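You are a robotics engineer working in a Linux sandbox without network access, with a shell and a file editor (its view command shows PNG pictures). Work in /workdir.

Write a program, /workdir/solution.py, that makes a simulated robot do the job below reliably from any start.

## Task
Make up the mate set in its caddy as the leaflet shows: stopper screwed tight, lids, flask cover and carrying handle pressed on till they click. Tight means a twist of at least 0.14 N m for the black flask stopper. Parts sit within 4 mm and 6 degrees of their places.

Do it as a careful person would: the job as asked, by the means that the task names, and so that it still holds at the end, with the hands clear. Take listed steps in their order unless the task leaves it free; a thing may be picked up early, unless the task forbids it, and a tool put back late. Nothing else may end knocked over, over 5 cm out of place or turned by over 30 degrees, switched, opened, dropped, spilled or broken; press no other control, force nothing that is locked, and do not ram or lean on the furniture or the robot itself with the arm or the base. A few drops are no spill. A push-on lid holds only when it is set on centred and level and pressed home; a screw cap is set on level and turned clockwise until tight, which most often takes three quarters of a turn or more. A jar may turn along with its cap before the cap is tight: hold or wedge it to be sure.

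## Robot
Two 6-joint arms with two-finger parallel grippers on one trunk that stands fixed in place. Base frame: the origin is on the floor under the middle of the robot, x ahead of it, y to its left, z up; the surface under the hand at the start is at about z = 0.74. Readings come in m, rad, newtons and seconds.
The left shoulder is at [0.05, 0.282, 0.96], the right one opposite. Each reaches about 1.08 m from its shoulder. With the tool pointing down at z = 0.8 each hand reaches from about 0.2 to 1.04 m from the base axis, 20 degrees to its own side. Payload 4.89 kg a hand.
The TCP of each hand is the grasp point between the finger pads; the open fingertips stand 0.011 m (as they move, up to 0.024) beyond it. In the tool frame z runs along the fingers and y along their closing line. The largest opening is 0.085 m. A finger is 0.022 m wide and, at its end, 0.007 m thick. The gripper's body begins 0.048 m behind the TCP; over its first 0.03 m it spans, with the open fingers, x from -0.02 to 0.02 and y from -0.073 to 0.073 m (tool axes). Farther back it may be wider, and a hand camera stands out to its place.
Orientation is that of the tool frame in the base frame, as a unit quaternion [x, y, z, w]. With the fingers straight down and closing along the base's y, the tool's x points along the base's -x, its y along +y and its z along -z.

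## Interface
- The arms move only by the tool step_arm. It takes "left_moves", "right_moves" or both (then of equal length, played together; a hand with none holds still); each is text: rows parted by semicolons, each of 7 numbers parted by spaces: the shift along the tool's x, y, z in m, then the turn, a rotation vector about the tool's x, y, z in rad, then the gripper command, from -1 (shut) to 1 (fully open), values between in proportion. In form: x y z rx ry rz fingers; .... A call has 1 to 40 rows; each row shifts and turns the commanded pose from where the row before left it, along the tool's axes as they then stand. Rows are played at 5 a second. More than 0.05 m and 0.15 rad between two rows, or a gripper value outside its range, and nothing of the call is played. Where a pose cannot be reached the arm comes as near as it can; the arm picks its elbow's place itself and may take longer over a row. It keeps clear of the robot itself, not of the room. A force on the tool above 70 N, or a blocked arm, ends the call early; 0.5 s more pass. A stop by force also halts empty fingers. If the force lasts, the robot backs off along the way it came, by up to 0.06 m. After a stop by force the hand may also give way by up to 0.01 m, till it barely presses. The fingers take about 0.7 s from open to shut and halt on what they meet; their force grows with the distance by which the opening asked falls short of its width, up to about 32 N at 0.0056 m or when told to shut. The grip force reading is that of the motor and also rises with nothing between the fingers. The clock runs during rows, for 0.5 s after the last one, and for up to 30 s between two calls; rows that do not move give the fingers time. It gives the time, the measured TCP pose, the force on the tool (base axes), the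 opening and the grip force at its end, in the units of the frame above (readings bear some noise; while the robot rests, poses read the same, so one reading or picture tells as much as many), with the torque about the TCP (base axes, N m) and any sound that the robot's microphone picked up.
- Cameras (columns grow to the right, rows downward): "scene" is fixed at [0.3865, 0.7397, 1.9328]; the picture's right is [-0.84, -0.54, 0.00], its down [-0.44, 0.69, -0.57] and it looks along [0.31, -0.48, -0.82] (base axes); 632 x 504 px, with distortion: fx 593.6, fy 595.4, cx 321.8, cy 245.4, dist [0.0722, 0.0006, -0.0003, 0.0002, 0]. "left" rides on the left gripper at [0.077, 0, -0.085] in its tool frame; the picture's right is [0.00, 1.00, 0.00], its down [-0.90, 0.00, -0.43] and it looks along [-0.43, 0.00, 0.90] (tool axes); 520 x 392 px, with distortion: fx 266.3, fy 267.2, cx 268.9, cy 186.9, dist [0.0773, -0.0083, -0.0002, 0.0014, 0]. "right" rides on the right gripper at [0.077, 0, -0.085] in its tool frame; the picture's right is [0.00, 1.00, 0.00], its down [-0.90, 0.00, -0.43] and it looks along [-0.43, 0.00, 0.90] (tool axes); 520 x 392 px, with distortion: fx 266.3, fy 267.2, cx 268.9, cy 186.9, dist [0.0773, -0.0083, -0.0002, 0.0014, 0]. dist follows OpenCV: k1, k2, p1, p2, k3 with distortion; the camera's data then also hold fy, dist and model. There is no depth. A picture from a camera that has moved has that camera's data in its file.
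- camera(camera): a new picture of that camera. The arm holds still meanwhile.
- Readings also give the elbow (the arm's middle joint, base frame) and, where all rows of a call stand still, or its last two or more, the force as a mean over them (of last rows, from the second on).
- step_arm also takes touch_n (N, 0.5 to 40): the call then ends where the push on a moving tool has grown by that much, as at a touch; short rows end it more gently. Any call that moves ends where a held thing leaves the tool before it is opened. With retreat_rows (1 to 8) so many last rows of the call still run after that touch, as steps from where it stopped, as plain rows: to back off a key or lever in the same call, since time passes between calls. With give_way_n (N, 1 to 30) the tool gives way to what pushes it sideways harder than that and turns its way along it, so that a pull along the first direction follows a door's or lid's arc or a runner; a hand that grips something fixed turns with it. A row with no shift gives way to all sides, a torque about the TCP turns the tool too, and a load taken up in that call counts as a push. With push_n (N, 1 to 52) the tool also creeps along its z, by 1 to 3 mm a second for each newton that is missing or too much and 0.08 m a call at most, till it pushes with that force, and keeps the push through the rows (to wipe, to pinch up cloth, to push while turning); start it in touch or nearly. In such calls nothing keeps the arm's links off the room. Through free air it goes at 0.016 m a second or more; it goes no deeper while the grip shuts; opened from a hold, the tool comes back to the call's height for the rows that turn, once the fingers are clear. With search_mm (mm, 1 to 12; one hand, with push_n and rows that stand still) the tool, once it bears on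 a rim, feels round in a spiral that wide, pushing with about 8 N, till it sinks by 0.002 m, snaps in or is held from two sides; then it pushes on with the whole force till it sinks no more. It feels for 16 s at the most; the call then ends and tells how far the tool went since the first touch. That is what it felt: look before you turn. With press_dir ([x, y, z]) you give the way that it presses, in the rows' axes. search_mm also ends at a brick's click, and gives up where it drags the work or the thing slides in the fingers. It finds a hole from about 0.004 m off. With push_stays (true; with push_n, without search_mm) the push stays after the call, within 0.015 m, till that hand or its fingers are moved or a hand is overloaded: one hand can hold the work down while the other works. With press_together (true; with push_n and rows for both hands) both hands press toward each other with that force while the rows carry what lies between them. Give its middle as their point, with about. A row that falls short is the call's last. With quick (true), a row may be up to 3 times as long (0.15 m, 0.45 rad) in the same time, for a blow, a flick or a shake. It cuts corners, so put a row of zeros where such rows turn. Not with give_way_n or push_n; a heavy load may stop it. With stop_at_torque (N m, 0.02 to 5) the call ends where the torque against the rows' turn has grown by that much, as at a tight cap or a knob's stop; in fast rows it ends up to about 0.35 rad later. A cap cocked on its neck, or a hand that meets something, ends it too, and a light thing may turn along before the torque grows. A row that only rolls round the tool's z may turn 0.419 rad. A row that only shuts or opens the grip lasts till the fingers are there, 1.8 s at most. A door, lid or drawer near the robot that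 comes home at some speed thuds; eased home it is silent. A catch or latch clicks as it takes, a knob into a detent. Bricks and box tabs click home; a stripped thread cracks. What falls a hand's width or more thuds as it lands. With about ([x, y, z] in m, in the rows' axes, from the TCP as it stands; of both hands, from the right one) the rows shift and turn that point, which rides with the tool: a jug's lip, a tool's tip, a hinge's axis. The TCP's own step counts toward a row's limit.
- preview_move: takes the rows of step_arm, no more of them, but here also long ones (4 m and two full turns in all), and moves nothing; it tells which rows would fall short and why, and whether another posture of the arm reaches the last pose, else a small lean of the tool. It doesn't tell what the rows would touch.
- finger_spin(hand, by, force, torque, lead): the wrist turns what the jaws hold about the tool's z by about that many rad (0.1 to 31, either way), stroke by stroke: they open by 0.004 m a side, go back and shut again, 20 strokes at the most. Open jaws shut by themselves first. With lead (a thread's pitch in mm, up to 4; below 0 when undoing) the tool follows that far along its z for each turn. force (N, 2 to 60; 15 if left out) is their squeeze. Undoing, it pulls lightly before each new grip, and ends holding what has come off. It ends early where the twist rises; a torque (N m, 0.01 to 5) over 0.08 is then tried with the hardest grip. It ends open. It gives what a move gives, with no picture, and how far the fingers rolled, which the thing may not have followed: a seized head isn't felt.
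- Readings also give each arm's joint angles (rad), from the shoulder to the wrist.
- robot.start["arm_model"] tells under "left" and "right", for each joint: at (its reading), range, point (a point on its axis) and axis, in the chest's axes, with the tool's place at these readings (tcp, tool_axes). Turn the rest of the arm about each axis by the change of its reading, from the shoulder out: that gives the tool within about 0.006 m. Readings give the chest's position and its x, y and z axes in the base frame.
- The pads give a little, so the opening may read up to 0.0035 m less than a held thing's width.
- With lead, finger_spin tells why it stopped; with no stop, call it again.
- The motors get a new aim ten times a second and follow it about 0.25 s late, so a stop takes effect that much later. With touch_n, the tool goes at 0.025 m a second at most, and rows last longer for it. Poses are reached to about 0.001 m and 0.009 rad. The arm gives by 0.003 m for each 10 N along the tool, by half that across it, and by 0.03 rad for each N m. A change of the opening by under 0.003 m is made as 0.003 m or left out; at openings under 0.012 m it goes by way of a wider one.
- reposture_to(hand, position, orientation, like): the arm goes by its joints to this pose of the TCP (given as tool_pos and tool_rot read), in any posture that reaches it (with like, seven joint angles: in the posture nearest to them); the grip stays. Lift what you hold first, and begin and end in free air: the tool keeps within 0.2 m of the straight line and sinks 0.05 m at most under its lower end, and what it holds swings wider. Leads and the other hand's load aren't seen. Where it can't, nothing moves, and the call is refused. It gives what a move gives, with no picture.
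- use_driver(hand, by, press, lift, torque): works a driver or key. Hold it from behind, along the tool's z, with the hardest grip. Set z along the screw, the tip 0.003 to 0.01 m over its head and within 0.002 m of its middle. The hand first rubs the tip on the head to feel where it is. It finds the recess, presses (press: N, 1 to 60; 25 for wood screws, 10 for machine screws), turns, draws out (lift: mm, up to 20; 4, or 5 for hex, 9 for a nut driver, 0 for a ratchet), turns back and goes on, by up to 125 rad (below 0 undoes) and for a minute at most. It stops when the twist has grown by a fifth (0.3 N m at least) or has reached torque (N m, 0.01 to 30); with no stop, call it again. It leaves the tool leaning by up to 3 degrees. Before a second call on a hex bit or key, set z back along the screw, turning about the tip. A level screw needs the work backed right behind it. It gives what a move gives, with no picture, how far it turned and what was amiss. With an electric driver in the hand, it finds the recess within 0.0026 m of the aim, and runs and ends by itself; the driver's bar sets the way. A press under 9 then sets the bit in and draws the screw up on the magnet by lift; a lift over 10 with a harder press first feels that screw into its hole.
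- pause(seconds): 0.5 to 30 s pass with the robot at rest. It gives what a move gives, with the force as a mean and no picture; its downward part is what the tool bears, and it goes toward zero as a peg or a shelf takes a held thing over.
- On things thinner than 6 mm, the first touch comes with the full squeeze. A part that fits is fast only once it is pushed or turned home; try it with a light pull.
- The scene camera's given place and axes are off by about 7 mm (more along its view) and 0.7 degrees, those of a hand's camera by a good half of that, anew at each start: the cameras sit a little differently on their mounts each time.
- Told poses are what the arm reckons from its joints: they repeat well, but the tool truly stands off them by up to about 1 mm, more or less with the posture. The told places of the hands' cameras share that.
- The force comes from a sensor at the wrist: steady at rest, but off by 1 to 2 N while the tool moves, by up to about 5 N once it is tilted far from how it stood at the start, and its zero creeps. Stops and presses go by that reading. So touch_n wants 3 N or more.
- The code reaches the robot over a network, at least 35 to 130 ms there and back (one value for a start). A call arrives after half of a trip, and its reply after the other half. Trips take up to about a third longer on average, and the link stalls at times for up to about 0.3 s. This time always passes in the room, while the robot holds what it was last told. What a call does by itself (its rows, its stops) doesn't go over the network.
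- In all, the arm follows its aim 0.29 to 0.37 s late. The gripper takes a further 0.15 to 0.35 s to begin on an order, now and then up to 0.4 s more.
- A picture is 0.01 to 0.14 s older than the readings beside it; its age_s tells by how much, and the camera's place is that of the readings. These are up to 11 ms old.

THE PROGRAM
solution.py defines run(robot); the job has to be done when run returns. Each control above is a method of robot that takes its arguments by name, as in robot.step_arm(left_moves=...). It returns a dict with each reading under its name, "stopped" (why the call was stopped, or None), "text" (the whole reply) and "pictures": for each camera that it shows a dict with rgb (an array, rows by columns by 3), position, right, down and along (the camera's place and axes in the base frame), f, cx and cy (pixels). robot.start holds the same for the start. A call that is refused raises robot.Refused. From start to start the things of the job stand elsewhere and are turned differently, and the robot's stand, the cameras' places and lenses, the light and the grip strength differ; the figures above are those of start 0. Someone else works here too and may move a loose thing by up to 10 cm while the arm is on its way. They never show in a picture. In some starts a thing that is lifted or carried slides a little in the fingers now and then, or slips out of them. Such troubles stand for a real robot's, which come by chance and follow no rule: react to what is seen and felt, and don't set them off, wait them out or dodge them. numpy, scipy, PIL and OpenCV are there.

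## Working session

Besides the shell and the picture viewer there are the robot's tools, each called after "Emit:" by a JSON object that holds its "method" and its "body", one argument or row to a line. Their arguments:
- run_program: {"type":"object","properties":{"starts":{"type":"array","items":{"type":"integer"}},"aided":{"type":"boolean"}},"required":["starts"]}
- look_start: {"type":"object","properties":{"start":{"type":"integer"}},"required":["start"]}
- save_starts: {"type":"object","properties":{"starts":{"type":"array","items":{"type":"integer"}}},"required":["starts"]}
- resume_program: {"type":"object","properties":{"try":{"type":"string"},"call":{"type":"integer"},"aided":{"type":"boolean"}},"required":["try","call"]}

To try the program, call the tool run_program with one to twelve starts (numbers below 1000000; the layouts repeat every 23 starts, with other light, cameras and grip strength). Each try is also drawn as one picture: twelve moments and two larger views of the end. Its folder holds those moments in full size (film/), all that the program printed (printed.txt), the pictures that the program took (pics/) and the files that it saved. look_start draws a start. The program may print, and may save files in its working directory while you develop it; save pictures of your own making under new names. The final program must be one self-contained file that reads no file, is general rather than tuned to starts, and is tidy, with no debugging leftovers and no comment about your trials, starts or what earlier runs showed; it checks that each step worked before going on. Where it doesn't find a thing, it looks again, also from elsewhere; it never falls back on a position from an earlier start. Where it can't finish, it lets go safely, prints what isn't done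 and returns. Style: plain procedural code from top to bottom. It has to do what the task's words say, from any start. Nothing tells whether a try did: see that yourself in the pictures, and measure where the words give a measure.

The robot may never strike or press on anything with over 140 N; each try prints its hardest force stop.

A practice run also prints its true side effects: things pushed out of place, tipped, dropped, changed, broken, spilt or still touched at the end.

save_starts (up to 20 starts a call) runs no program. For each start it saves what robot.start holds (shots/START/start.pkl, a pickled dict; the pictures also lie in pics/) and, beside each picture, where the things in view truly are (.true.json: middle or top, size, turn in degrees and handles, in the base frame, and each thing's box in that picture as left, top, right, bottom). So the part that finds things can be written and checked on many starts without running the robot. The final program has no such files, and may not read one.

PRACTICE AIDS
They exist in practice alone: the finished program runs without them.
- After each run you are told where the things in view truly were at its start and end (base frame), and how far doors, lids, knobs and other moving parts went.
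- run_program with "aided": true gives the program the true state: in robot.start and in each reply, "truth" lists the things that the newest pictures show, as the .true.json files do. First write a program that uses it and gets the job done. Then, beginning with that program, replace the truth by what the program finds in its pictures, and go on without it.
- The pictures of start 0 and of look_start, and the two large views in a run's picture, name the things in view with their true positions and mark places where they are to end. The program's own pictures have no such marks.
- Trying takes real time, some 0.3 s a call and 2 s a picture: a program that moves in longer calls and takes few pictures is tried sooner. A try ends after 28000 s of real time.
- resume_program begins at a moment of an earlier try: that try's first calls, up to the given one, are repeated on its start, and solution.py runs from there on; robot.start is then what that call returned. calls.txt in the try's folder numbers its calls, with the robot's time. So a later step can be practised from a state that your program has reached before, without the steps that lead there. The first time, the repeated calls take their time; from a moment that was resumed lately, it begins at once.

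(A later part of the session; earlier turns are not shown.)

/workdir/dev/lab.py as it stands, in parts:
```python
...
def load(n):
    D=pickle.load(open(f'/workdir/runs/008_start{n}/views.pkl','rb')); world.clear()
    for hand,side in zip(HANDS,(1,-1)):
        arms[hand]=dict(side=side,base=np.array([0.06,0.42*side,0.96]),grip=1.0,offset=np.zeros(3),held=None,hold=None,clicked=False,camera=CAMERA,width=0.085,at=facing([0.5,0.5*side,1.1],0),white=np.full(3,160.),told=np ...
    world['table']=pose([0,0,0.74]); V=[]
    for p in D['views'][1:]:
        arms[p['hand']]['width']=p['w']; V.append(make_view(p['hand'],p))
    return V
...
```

View /workdir/v/a.png

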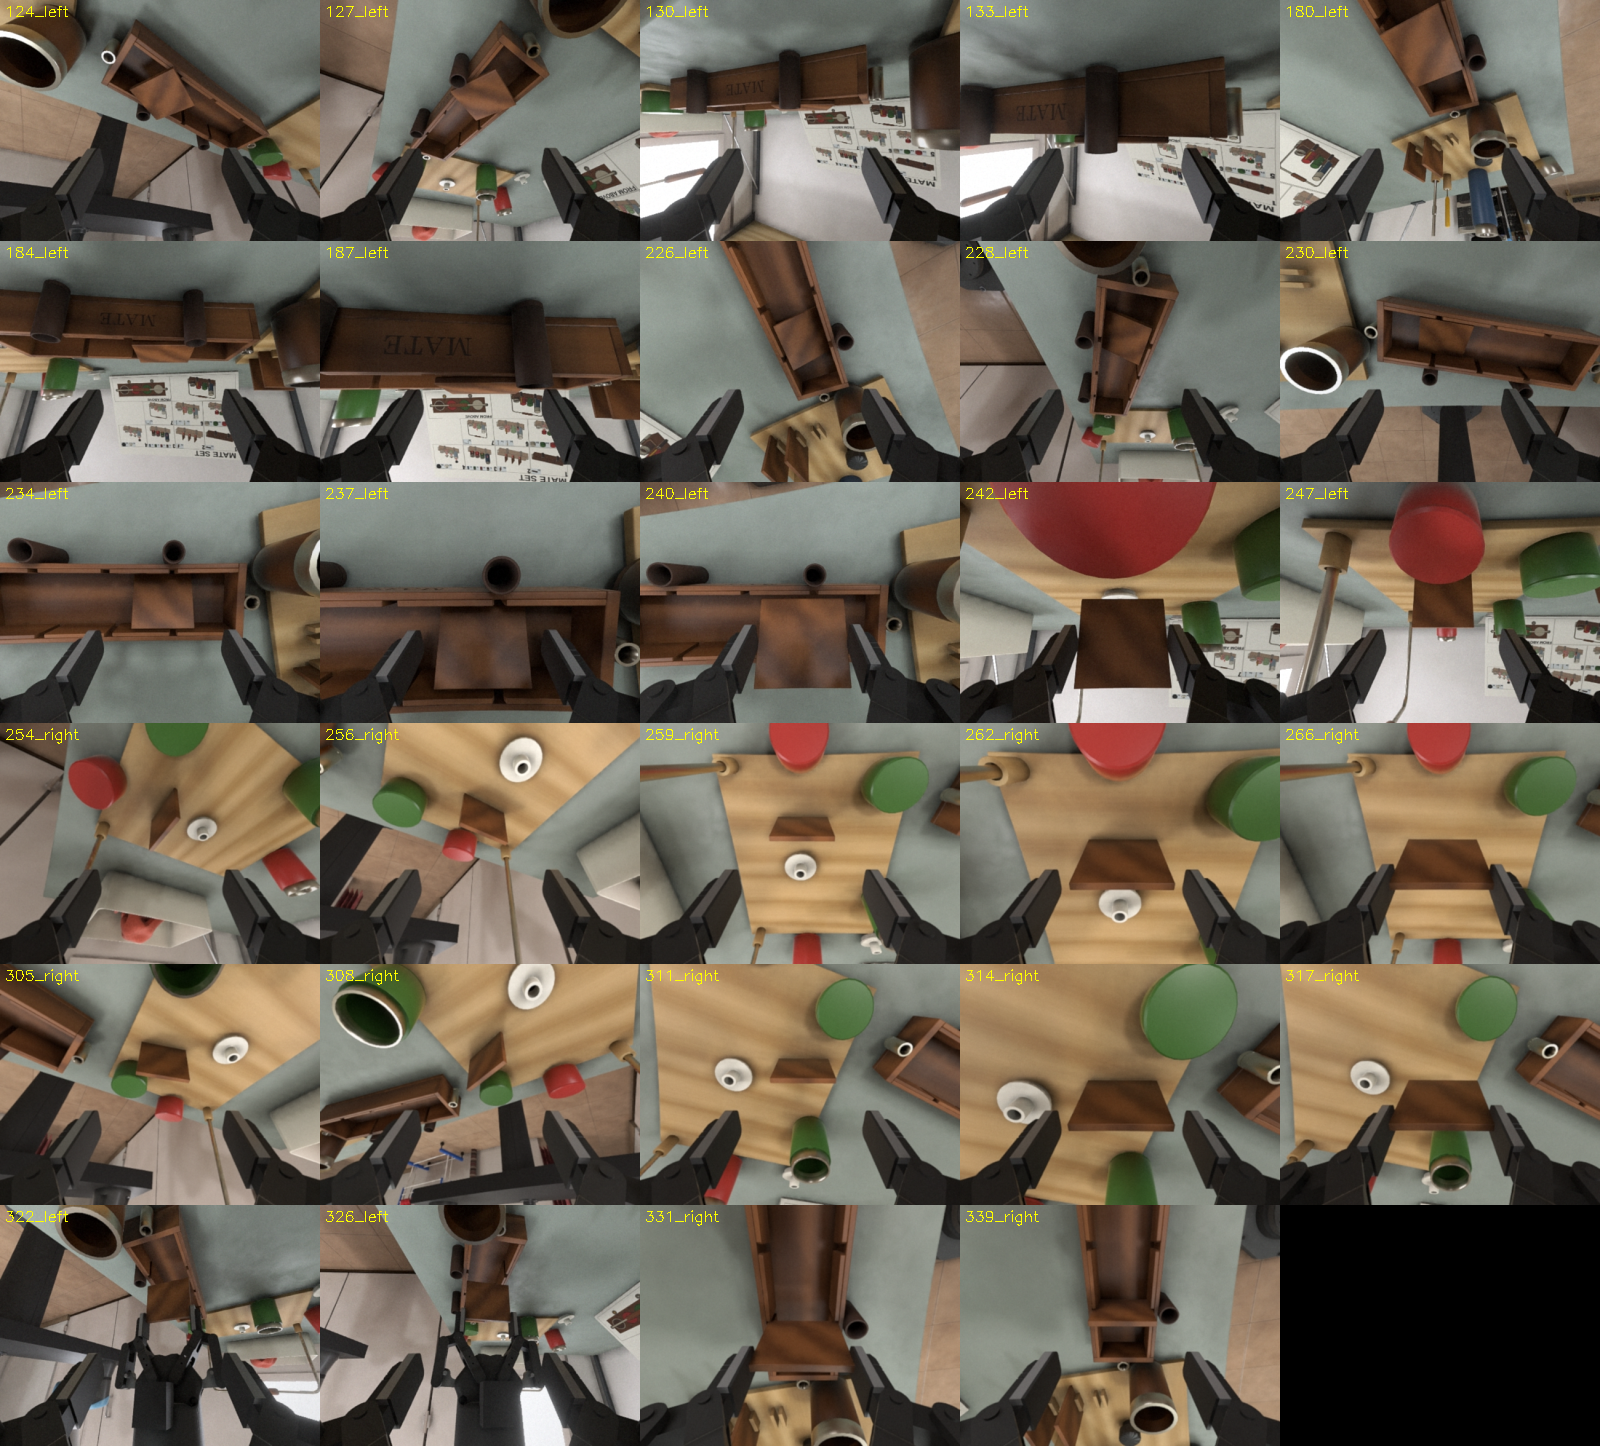

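Emit:
{"method": "run_program", "body": {
  "starts": [301,303,307,309,312,314,317,319]
}}

```text
start 301: the program ran to its end; ended at 1560 s after 648 calls; force stops 0; side effects: none; picture: runs/047_start301/film.png
truly, at the start (base frame, m): mate caddy middle [0.778, 0.126, 0.768], turned -177.0 degrees; caddy divider middle [0.83, 0.33, 0.784], turned 0.0 degrees; caddy divider middle [0.875, 0.33, 0.784], turned 0.0 degrees; caddy divider middle [0.92, 0.33, 0.784], turned 0.0 degrees; slim blue flask middle [0.966, 0.626, 0.767], turned 175.0 degrees; small wooden mate middle [0.702, 0.332, 0.791], turned -41.0 degrees; steel mate straw middle [0.93, 0.425, 0.826], turned -90.0 degrees; straw brush middle [0.93, 0.485, 0.814], turned -90.0 degrees; green yerba tin middle [1.036, -0.203, 0.769], turned 94.0 degrees; white pourer middle [0.791, -0.146, 0.764], turned -89.0 degrees; red sugar tin middle [0.879, -0.239, 0.789], turned -89.0 degrees; white pourer middle [0.791, -0.228, 0.764], turned 135.0 degrees; black flask stopper middle [0.661, 0.493, 0.754], turned 21.0 degrees; steel flask cover middle [0.825, 0.52, 0.771], turned 24.0 degrees; green tin lid middle [0.671, -0.137, 0.769], turned 140.0 degrees; red tin lid middle [0.68, -0.226, 0.769], turned -166.0 degrees
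truly, at the end (base frame, m): mate caddy middle [0.699, 0.069, 0.768], turned -90.0 degrees; caddy divider middle [0.71, 0.137, 0.781], turned -91.0 degrees; caddy divider middle [0.71, 0.069, 0.781], turned -91.0 degrees; caddy divider middle [0.71, 0.001, 0.781], turned -90.0 degrees; slim blue flask middle [0.71, 0.169, 0.819], turned -102.0 degrees; small wooden mate middle [0.71, -0.033, 0.788], turned -142.0 degrees; steel mate straw middle [0.66, 0.137, 0.821], turned -78.0 degrees; straw brush middle [0.659, 0.001, 0.808], turned -103.0 degrees; green yerba tin middle [0.711, 0.104, 0.786], turned -113.0 degrees; red sugar tin middle [0.712, 0.035, 0.786], turned -5.0 degrees; green tin lid middle [0.711, 0.104, 0.831], turned -91.0 degrees; red tin lid middle [0.712, 0.035, 0.831], turned 163.0 degrees; carrying handle middle [0.71, 0.069, 0.864], turned 90.0 degrees
The set is made up.

start 303: the program ran to its end; ended at 1208 s after 560 calls; force stops 0; side effects: none; picture: runs/047_start303/film.png
truly, at the start (base frame, m): mate caddy middle [0.824, 0.124, 0.768], turned 37.0 degrees; caddy divider middle [0.828, 0.378, 0.784], turned 0.0 degrees; caddy divider middle [0.873, 0.379, 0.784], turned 0.0 degrees; caddy divider middle [0.918, 0.379, 0.784], turned 0.0 degrees; slim blue flask middle [0.823, 0.509, 0.822], turned -33.0 degrees; small wooden mate middle [0.743, 0.375, 0.791], turned -90.0 degrees; steel mate straw middle [0.927, 0.474, 0.826], turned -90.0 degrees; straw brush middle [0.927, 0.534, 0.813], turned -90.0 degrees; green yerba tin middle [0.899, -0.078, 0.789], turned -5.0 degrees; white pourer middle [0.823, -0.161, 0.764], turned 53.0 degrees; red sugar tin middle [0.91, -0.19, 0.789], turned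 -90.0 degrees; white pourer middle [0.984, -0.146, 0.764], turned -179.0 degrees; black flask stopper middle [0.694, 0.461, 0.766], turned -121.0 degrees; steel flask cover middle [0.669, 0.547, 0.769], turned -62.0 degrees; green tin lid middle [0.744, -0.071, 0.769], turned -153.0 degrees; red tin lid middle [0.74, -0.19, 0.769], turned 180.0 degrees
truly, at the end (base frame, m): mate caddy middle [0.693, 0.121, 0.768], turned 90.0 degrees; caddy divider middle [0.682, 0.053, 0.781], turned -90.0 degrees; caddy divider middle [0.683, 0.121, 0.781], turned -90.0 degrees; caddy divider middle [0.682, 0.189, 0.781], turned -90.0 degrees; slim blue flask middle [0.682, 0.018, 0.819], turned -77.0 degrees; small wooden mate middle [0.682, 0.224, 0.788], turned -173.0 degrees; steel mate straw middle [0.733, 0.053, 0.821], turned -78.0 degrees; straw brush middle [0.732, 0.189, 0.808], turned -95.0 degrees; green yerba tin middle [0.683, 0.087, 0.786], turned -58.0 degrees; red sugar tin middle [0.683, 0.154, 0.786], turned 52.0 degrees; steel flask cover middle [0.682, 0.018, 0.894], turned -103.0 degrees; green tin lid middle [0.683, 0.087, 0.831], turned 131.0 degrees; red tin lid middle [0.683, 0.154, 0.831], turned -135.0 degrees; carrying handle middle [0.682, 0.121, 0.864], turned 90.0 degrees
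The set is made up.

start 307: the program ran to its end; ended at 1098 s after 515 calls; force stops 0; side effects: none; picture: runs/047_start307/film.png
truly, at the start (base frame, m): mate caddy middle [0.833, -0.042, 0.768], turned -158.0 degrees; caddy divider middle [0.825, 0.189, 0.784], turned -3.0 degrees; caddy divider middle [0.87, 0.186, 0.784], turned -3.0 degrees; caddy divider middle [0.915, 0.184, 0.784], turned -3.0 degrees; slim blue flask middle [0.866, 0.376, 0.822], turned 0.0 degrees; small wooden mate middle [0.742, 0.166, 0.791], turned -18.0 degrees; steel mate straw middle [0.93, 0.278, 0.826], turned -93.0 degrees; straw brush middle [0.934, 0.338, 0.813], turned -93.0 degrees; green yerba tin middle [0.942, -0.226, 0.784], turned 135.0 degrees; white pourer middle [0.768, -0.291, 0.764], turned 149.0 degrees; red sugar tin middle [0.927, -0.371, 0.789], turned 2.0 degrees; white pourer middle [0.825, -0.39, 0.764], turned -90.0 degrees; black flask stopper middle [0.777, 0.274, 0.765], turned -160.0 degrees; steel flask cover middle [0.673, 0.345, 0.768], turned -1.0 degrees; green tin lid middle [0.669, -0.26, 0.765], turned -124.0 degrees; red tin lid middle [0.726, -0.391, 0.769], turned -59.0 degrees
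truly, at the end (base frame, m): mate caddy middle [0.733, -0.035, 0.768], turned -107.0 degrees; caddy divider middle [0.744, -0.039, 0.781], turned -107.0 degrees; caddy divider middle [0.724, -0.104, 0.781], turned -107.0 degrees; slim blue flask middle [0.773, 0.059, 0.819], turned -21.0 degrees; small wooden mate middle [0.714, -0.136, 0.788], turned -119.0 degrees; straw brush middle [0.676, -0.09, 0.808], turned -110.0 degrees; red sugar tin middle [0.735, -0.071, 0.786], turned 81.0 degrees; steel flask cover middle [0.773, 0.059, 0.894], turned -19.0 degrees; red tin lid middle [0.735, -0.071, 0.831], turned 42.0 degrees; carrying handle middle [0.743, -0.039, 0.864], turned 73.0 degrees
The set is made up.

start 309: the program ran to its end; ended at 1248 s after 563 calls; force stops 0; side effects: none; picture: runs/047_start309/film.png
truly, at the start (base frame, m): mate caddy middle [0.825, -0.052, 0.768], turned -91.0 degrees; caddy divider middle [0.83, 0.18, 0.784], turned 0.0 degrees; caddy divider middle [0.875, 0.18, 0.784], turned 0.0 degrees; caddy divider middle [0.92, 0.18, 0.784], turned 0.0 degrees; slim blue flask middle [0.853, 0.481, 0.767], turned 179.0 degrees; small wooden mate middle [0.702, 0.133, 0.791], turned 140.0 degrees; steel mate straw middle [0.93, 0.275, 0.826], turned -90.0 degrees; straw brush middle [0.93, 0.335, 0.814], turned -90.0 degrees; green yerba tin middle [0.839, -0.267, 0.789], turned -108.0 degrees; white pourer middle [1.006, -0.356, 0.76], turned -135.0 degrees; red sugar tin middle [0.945, -0.181, 0.768], turned 169.0 degrees; white pourer middle [0.827, -0.392, 0.764], turned -91.0 degrees; black flask stopper middle [0.641, 0.285, 0.76], turned -87.0 degrees; steel flask cover middle [0.763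, 0.338, 0.771], turned 37.0 degrees; green tin lid middle [0.694, -0.233, 0.765], turned -72.0 degrees; red tin lid middle [0.736, -0.356, 0.769], turned 152.0 degrees
truly, at the end (base frame, m): mate caddy middle [0.732, -0.036, 0.768], turned -107.0 degrees; caddy divider middle [0.763, 0.026, 0.781], turned -107.0 degrees; caddy divider middle [0.743, -0.039, 0.781], turned -107.0 degrees; caddy divider middle [0.722, -0.104, 0.781], turned -107.0 degrees; slim blue flask middle [0.774, 0.06, 0.819], turned 153.0 degrees; small wooden mate middle [0.712, -0.136, 0.788], turned 40.0 degrees; steel mate straw middle [0.715, 0.041, 0.821], turned -91.0 degrees; straw brush middle [0.674, -0.089, 0.808], turned -115.0 degrees; red sugar tin middle [0.733, -0.07, 0.786], turned -133.0 degrees; steel flask cover middle [0.774, 0.06, 0.894], turned 25.0 degrees; green tin lid middle [0.753, -0.007, 0.831], turned 136.0 degrees; red tin lid middle [0.733, -0.07, 0.831], turned -163.0 degrees; carrying handle middle [0.742, -0.039, 0.864], turned 73.0 degrees
The set is made up.

start 312: the program ran to its end; ended at 1956 s after 787 calls; force stops 0; side effects: none; picture: runs/047_start312/film.png
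truly, at the start (base frame, m): mate caddy middle [0.818, 0.163, 0.768], turned -10.0 degrees; caddy divider middle [0.83, 0.38, 0.784], turned 0.0 degrees; caddy divider middle [0.875, 0.38, 0.784], turned 0.0 degrees; caddy divider middle [0.92, 0.38, 0.784], turned 0.0 degrees; slim blue flask middle [0.83, 0.499, 0.822], turned 78.0 degrees; small wooden mate middle [0.744, 0.343, 0.791], turned 45.0 degrees; steel mate straw middle [0.93, 0.475, 0.826], turned -90.0 degrees; straw brush middle [0.93, 0.535, 0.813], turned -90.0 degrees; green yerba tin middle [0.91, -0.054, 0.789], turned -133.0 degrees; white pourer middle [0.777, -0.08, 0.764], turned 129.0 degrees; red sugar tin middle [0.952, -0.174, 0.789], turned -139.0 degrees; white pourer middle [0.864, -0.21, 0.764], turned -6.0 degrees; black flask stopper middle [0.73, 0.455, 0.767], turned 180.0 degrees; steel flask cover middle [0.979, 0.415, 0.767], turned -63.0 degrees; green tin lid middle [0.656, -0.098, 0.767], turned 167.0 degrees; red tin lid middle [0.661, -0.212, 0.767], turned 90.0 degrees
truly, at the end (base frame, m): mate caddy middle [0.693, 0.119, 0.768], turned 90.0 degrees; caddy divider middle [0.682, 0.187, 0.781], turned -90.0 degrees; caddy divider middle [0.683, 0.051, 0.781], turned -90.0 degrees; caddy divider middle [0.683, 0.119, 0.781], turned -90.0 degrees; slim blue flask middle [0.683, 0.018, 0.819], turned 44.0 degrees; small wooden mate middle [0.68, 0.221, 0.788], turned -33.0 degrees; steel mate straw middle [0.733, 0.051, 0.821], turned -78.0 degrees; straw brush middle [0.732, 0.187, 0.808], turned -111.0 degrees; green yerba tin middle [0.683, 0.087, 0.787], turned 98.0 degrees; red sugar tin middle [0.683, 0.154, 0.786], turned 82.0 degrees; steel flask cover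 middle [0.683, 0.018, 0.894], turned -35.0 degrees; green tin lid middle [0.683, 0.085, 0.831], turned 90.0 degrees; red tin lid middle [0.683, 0.154, 0.831], turned 63.0 degrees; carrying handle middle [0.682, 0.119, 0.864], turned 90.0 degrees
The set is made up.

start 314: the program ran to its end; ended at 1055 s after 502 calls; force stops 0; side effects: none; picture: runs/047_start314/film.png
truly, at the start (base frame, m): mate caddy middle [0.857, -0.086, 0.768], turned 6.0 degrees; caddy divider middle [0.815, 0.185, 0.784], turned 2.0 degrees; caddy divider middle [0.86, 0.186, 0.784], turned 2.0 degrees; caddy divider middle [0.905, 0.188, 0.784], turned 2.0 degrees; slim blue flask middle [0.802, 0.324, 0.822], turned -8.0 degrees; small wooden mate middle [0.72, 0.165, 0.791], turned 56.0 degrees; steel mate straw middle [0.911, 0.283, 0.826], turned -88.0 degrees; straw brush middle [0.909, 0.343, 0.813], turned -88.0 degrees; green yerba tin middle [1.01, -0.313, 0.784], turned -131.0 degrees; white pourer middle [0.874, -0.253, 0.764], turned 140.0 degrees; red sugar tin middle [0.956, -0.413, 0.789], turned 178.0 degrees; white pourer middle [0.846, -0.38, 0.764], turned 140.0 degrees; black flask stopper middle [0.731, 0.294, 0.765], turned 28.0 degrees; steel flask cover middle [0.693, 0.391, 0.768], turned -19.0 degrees; green tin lid middle [0.745, -0.232, 0.765], turned -137.0 degrees; red tin lid middle [0.7, -0.359, 0.769], turned 21.0 degrees
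truly, at the end (base frame, m): mate caddy middle [0.722, -0.042, 0.768], turned 73.0 degrees; caddy divider middle [0.693, -0.104, 0.781], turned -107.0 degrees; caddy divider middle [0.712, -0.039, 0.781], turned -107.0 degrees; caddy divider middle [0.733, 0.026, 0.781], turned -107.0 degrees; slim blue flask middle [0.682, -0.137, 0.819], turned -49.0 degrees; small wooden mate middle [0.743, 0.058, 0.788], turned -27.0 degrees; steel mate straw middle [0.74, -0.118, 0.821], turned -80.0 degrees; straw brush middle [0.78, 0.012, 0.808], turned -101.0 degrees; green yerba tin middle [0.703, -0.071, 0.786], turned 137.0 degrees; steel flask cover middle [0.682, -0.137, 0.894], turned -136.0 degrees; green tin lid middle [0.703, -0.071, 0.831], turned 55.0 degrees; red tin lid middle [0.724, -0.006, 0.831], turned 68.0 degrees; carrying handle middle [0.712, -0.039, 0.864], turned 73.0 degrees
The set is made up.

start 317: the program ran to its end; ended at 1227 s after 573 calls; force stops 0; side effects: none; picture: runs/047_start317/film.png
truly, at the start (base frame, m): mate caddy middle [0.822, 0.06, 0.768], turned 161.0 degrees; caddy divider middle [0.821, 0.287, 0.784], turned -3.0 degrees; caddy divider middle [0.866, 0.284, 0.784], turned -3.0 degrees; caddy divider middle [0.911, 0.282, 0.784], turned -3.0 degrees; slim blue flask middle [0.793, 0.373, 0.822], turned 82.0 degrees; small wooden mate middle [0.736, 0.289, 0.791], turned -93.0 degrees; steel mate straw middle [0.926, 0.376, 0.826], turned -93.0 degrees; straw brush middle [0.93, 0.436, 0.813], turned -93.0 degrees; green yerba tin middle [0.853, -0.162, 0.789], turned 156.0 degrees; white pourer middle [1.005, -0.122, 0.753], turned 12.0 degrees; red sugar tin middle [1.018,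 -0.274, 0.783], turned -64.0 degrees; white pourer middle [0.82, -0.313, 0.764], turned 52.0 degrees; black flask stopper middle [0.877, 0.365, 0.765], turned -65.0 degrees; steel flask cover middle [0.756, 0.472, 0.771], turned 70.0 degrees; green tin lid middle [0.663, -0.181, 0.768], turned 92.0 degrees; red tin lid middle [0.675, -0.311, 0.769], turned 96.0 degrees
truly, at the end (base frame, m): mate caddy middle [0.753, 0.031, 0.768], turned 90.0 degrees; caddy divider middle [0.743, -0.037, 0.781], turned -90.0 degrees; caddy divider middle [0.742, 0.031, 0.781], turned -90.0 degrees; caddy divider middle [0.742, 0.099, 0.781], turned -90.0 degrees; slim blue flask middle [0.742, -0.072, 0.819], turned 46.0 degrees; small wooden mate middle [0.742, 0.133, 0.788], turned 175.0 degrees; steel mate straw middle [0.792, -0.037, 0.821], turned -78.0 degrees; straw brush middle [0.792, 0.099, 0.808], turned -94.0 degrees; red sugar tin middle [0.743, 0.064, 0.786], turned 12.0 degrees; steel flask cover middle [0.742, -0.072, 0.894], turned 15.0 degrees; green tin lid middle [0.742, -0.003, 0.831], turned 51.0 degrees; red tin lid middle [0.743, 0.064, 0.831], turned -173.0 degrees; carrying handle middle [0.742, 0.031, 0.864], turned 90.0 degrees
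The set is made up.

start 319: the program ran to its end; ended at 1337 s after 582 calls; force stops 0; side effects: none; picture: runs/047_start319/film.png
truly, at the start (base frame, m): mate caddy middle [0.809, 0.123, 0.768], turned -157.0 degrees; caddy divider middle [0.83, 0.33, 0.784], turned 0.0 degrees; caddy divider middle [0.875, 0.33, 0.784], turned 0.0 degrees; caddy divider middle [0.92, 0.33, 0.784], turned 0.0 degrees; slim blue flask middle [1.067, 0.362, 0.767], turned 93.0 degrees; small wooden mate middle [0.745, 0.327, 0.791], turned -90.0 degrees; steel mate straw middle [0.93, 0.425, 0.826], turned -90.0 degrees; straw brush middle [0.93, 0.485, 0.814], turned -90.0 degrees; green yerba tin middle [0.91, -0.145, 0.789], turned -90.0 degrees; white pourer middle [0.913, -0.24, 0.764], turned 113.0 degrees; red sugar tin middle [1.011, -0.161, 0.784], turned -56.0 degrees; white pourer middle [0.815, -0.258, 0.764], turned 101.0 degrees; black flask stopper middle [0.99, 0.52, 0.754], turned -82.0 degrees; steel flask cover middle [0.722, 0.505, 0.771], turned -128.0 degrees; green tin lid middle [0.659, -0.099, 0.764], turned 64.0 degrees; red tin lid middle [0.726, -0.198, 0.769], turned 134.0 degrees
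truly, at the end (base frame, m): mate caddy middle [0.722, 0.075, 0.768], turned -73.0 degrees; caddy divider middle [0.712, 0.143, 0.781], turned -73.0 degrees; caddy divider middle [0.732, 0.078, 0.781], turned -73.0 degrees; caddy divider middle [0.752, 0.013, 0.781], turned -73.0 degrees; slim blue flask middle [0.702, 0.176, 0.819], turned 175.0 degrees; small wooden mate middle [0.762, -0.019, 0.788], turned -161.0 degrees; steel mate straw middle [0.664, 0.128, 0.821], turned -59.0 degrees; straw brush middle [0.705, -0.001, 0.808], turned -90.0 degrees; green yerba tin middle [0.723, 0.111, 0.786], turned 5.0 degrees; red sugar tin middle [0.743, 0.046, 0.786], turned -6.0 degrees; steel flask cover middle [0.702, 0.176, 0.894], turned -169.0 degrees; green tin lid middle [0.723, 0.111, 0.831], turned 55.0 degrees; red tin lid middle [0.743, 0.046, 0.831], turned 122.0 degrees; carrying handle middle [0.732, 0.078, 0.864], turned 107.0 degrees
The set is made up.
```

```bash
cd /workdir; cmp solution.py backup/final_4.py && cmp solution.py runs/047_start301/solution.py && echo final-same; grep -n -i "open(\|pickle\|# DEV\|import " solution.py; python - <<'E'
import glob,json,cv2,numpy as np
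ims=[]
for s in (301,307,309,312,314,317):
    fs=sorted(glob.glob('/workdir/runs/047_start%d/pics/*.png'%s),key=lambda f:int(f.split('/')[-1].split('_')[0]))[-14:]
    for f in (fs[4],fs[11]):
        im=cv2.imread(f); im=cv2.resize(im,(400,301),interpolation=cv2.INTER_AREA); cv2.putText(im,'%d %s'%(s,f.split('/')[-1][:-4]),(4,16),0,0.5,(0,255,255),1); ims.append(im)
cv2.imwrite('/workdir/v/a.png',np.vstack([np.hstack(ims[i:i+4]) for i in range(0,len(ims),4)]))
E
```

```text
final-same
6:import collections
7:import contextlib
8:import functools
9:import itertools
11:import cv2
12:import numpy as np
13:from scipy.optimize import linprog
14:from scipy.spatial import cKDTree
15:from scipy.spatial.transform import Rotation
```

View /workdir/v/a.png

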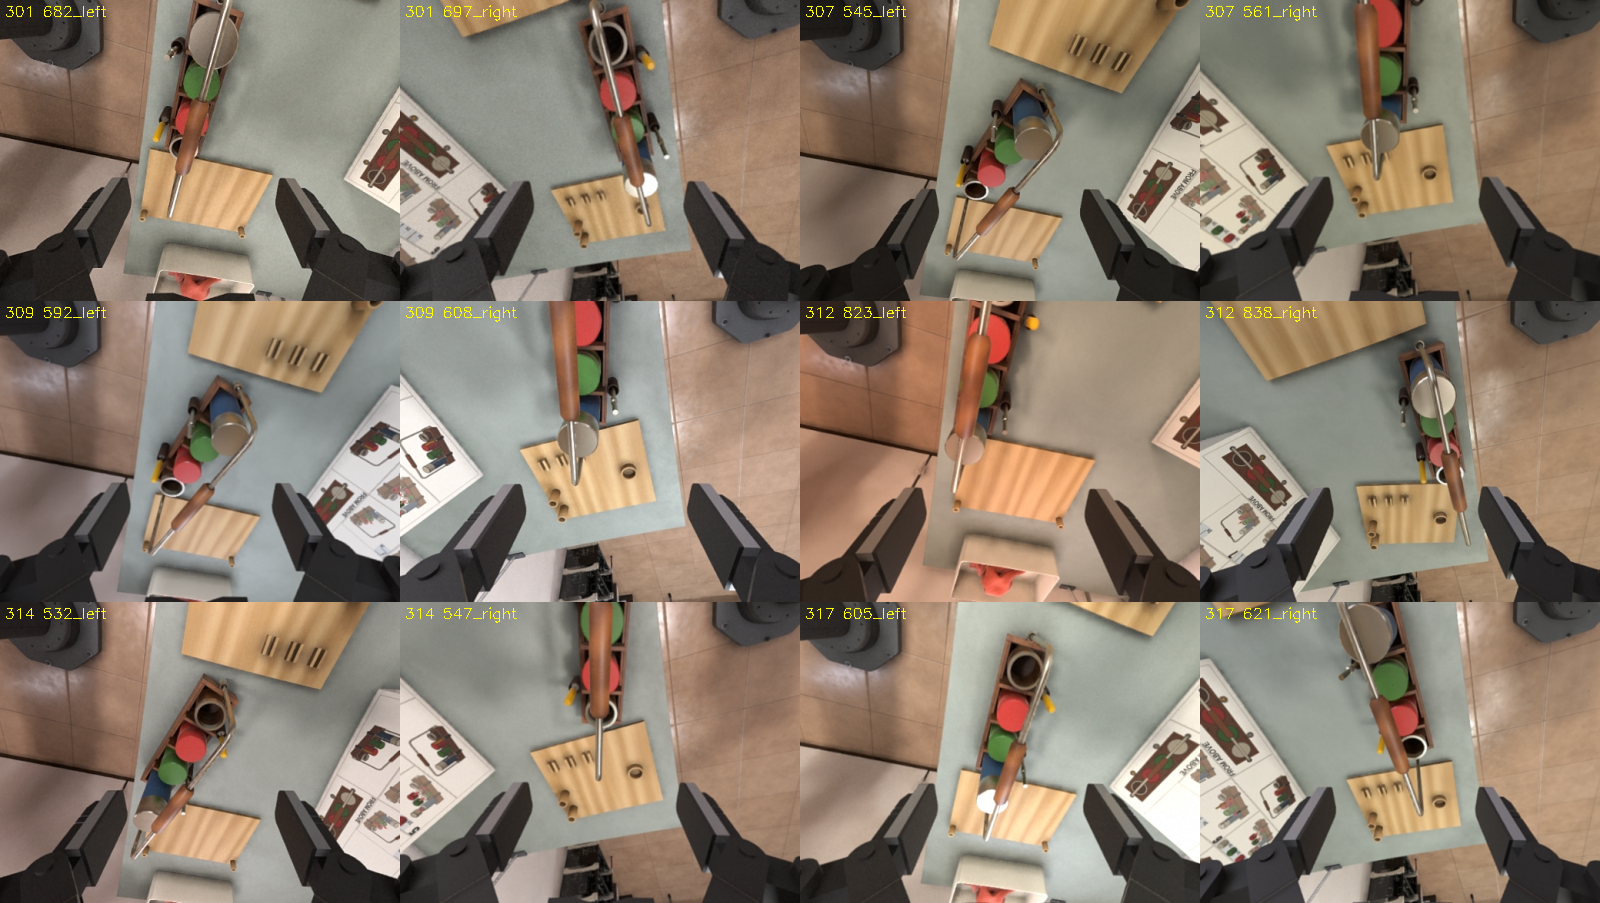

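```bash
cd /workdir; python - <<'E'
import glob,json,cv2,numpy as np
rows=[]
for run in ['045_start298']+['047_start%d'%s for s in (301,303,307,309,312,314,317,319)]:
    fs=sorted([f for f in glob.glob('runs/%s/pics/*.png'%run) if '/000_' not in f],key=lambda f:int(f.split('/')[-1].split('_')[0]))
    P=[np.array(json.load(open(f[:-4]+'.json'))['position']) for f in fs]
    k=[i for i in range(len(fs)-1) if np.linalg.norm(P[i]-P[0])<0.02 and np.linalg.norm(P[i+1]-P[1])<0.02]
    print(run,len(fs),k)
    for i in k[1:]:
        if i<len(fs)-16:
            ims=[]
            for f in fs[i-3:i]+[fs[i+4],fs[i+11]]:
                im=cv2.resize(cv2.imread(f),(320,241),interpolation=cv2.INTER_AREA); cv2.putText(im,run[-3:]+' '+f.split('/')[-1][:-4],(4,16),0,0.5,(0,255,255),1); ims.append(im)
            rows.append(np.hstack(ims))
print(len(rows)); cv2.imwrite('v/a.png',np.vstack(rows[:8]))
E
```

```text
045_start298 218 [0, 59, 134, 204]
047_start301 200 [0, 78, 186]
047_start303 166 [0, 152]
047_start307 153 [0, 139]
047_start309 166 [0, 152]
047_start312 253 [0, 122, 174, 239]
047_start314 150 [0, 136]
047_start317 176 [0, 138, 162]
047_start319 180 [0, 75, 166]
7
```

View /workdir/v/a.png

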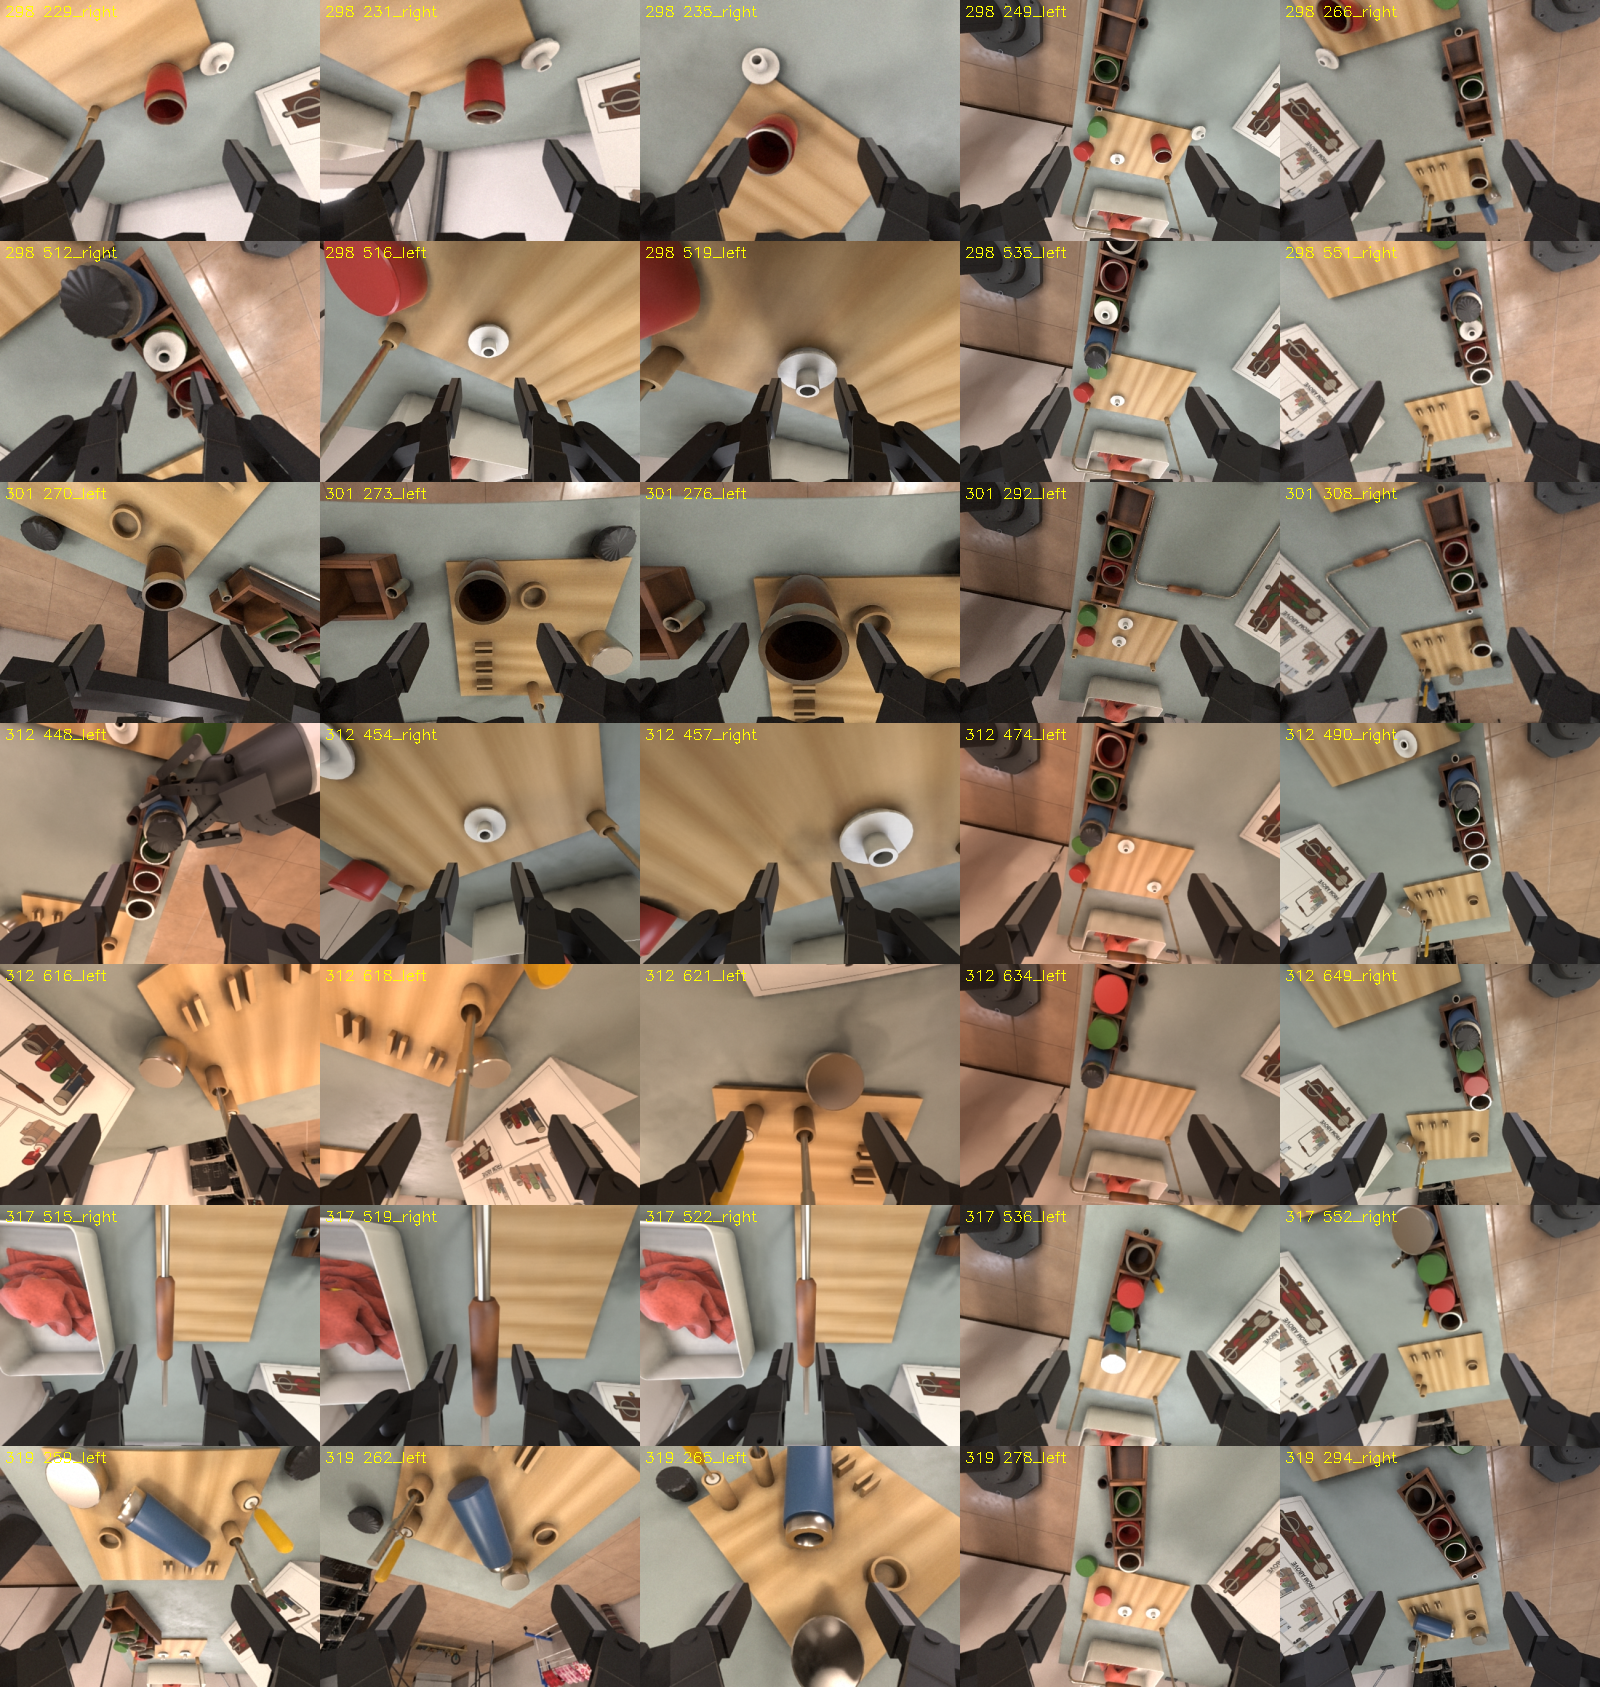

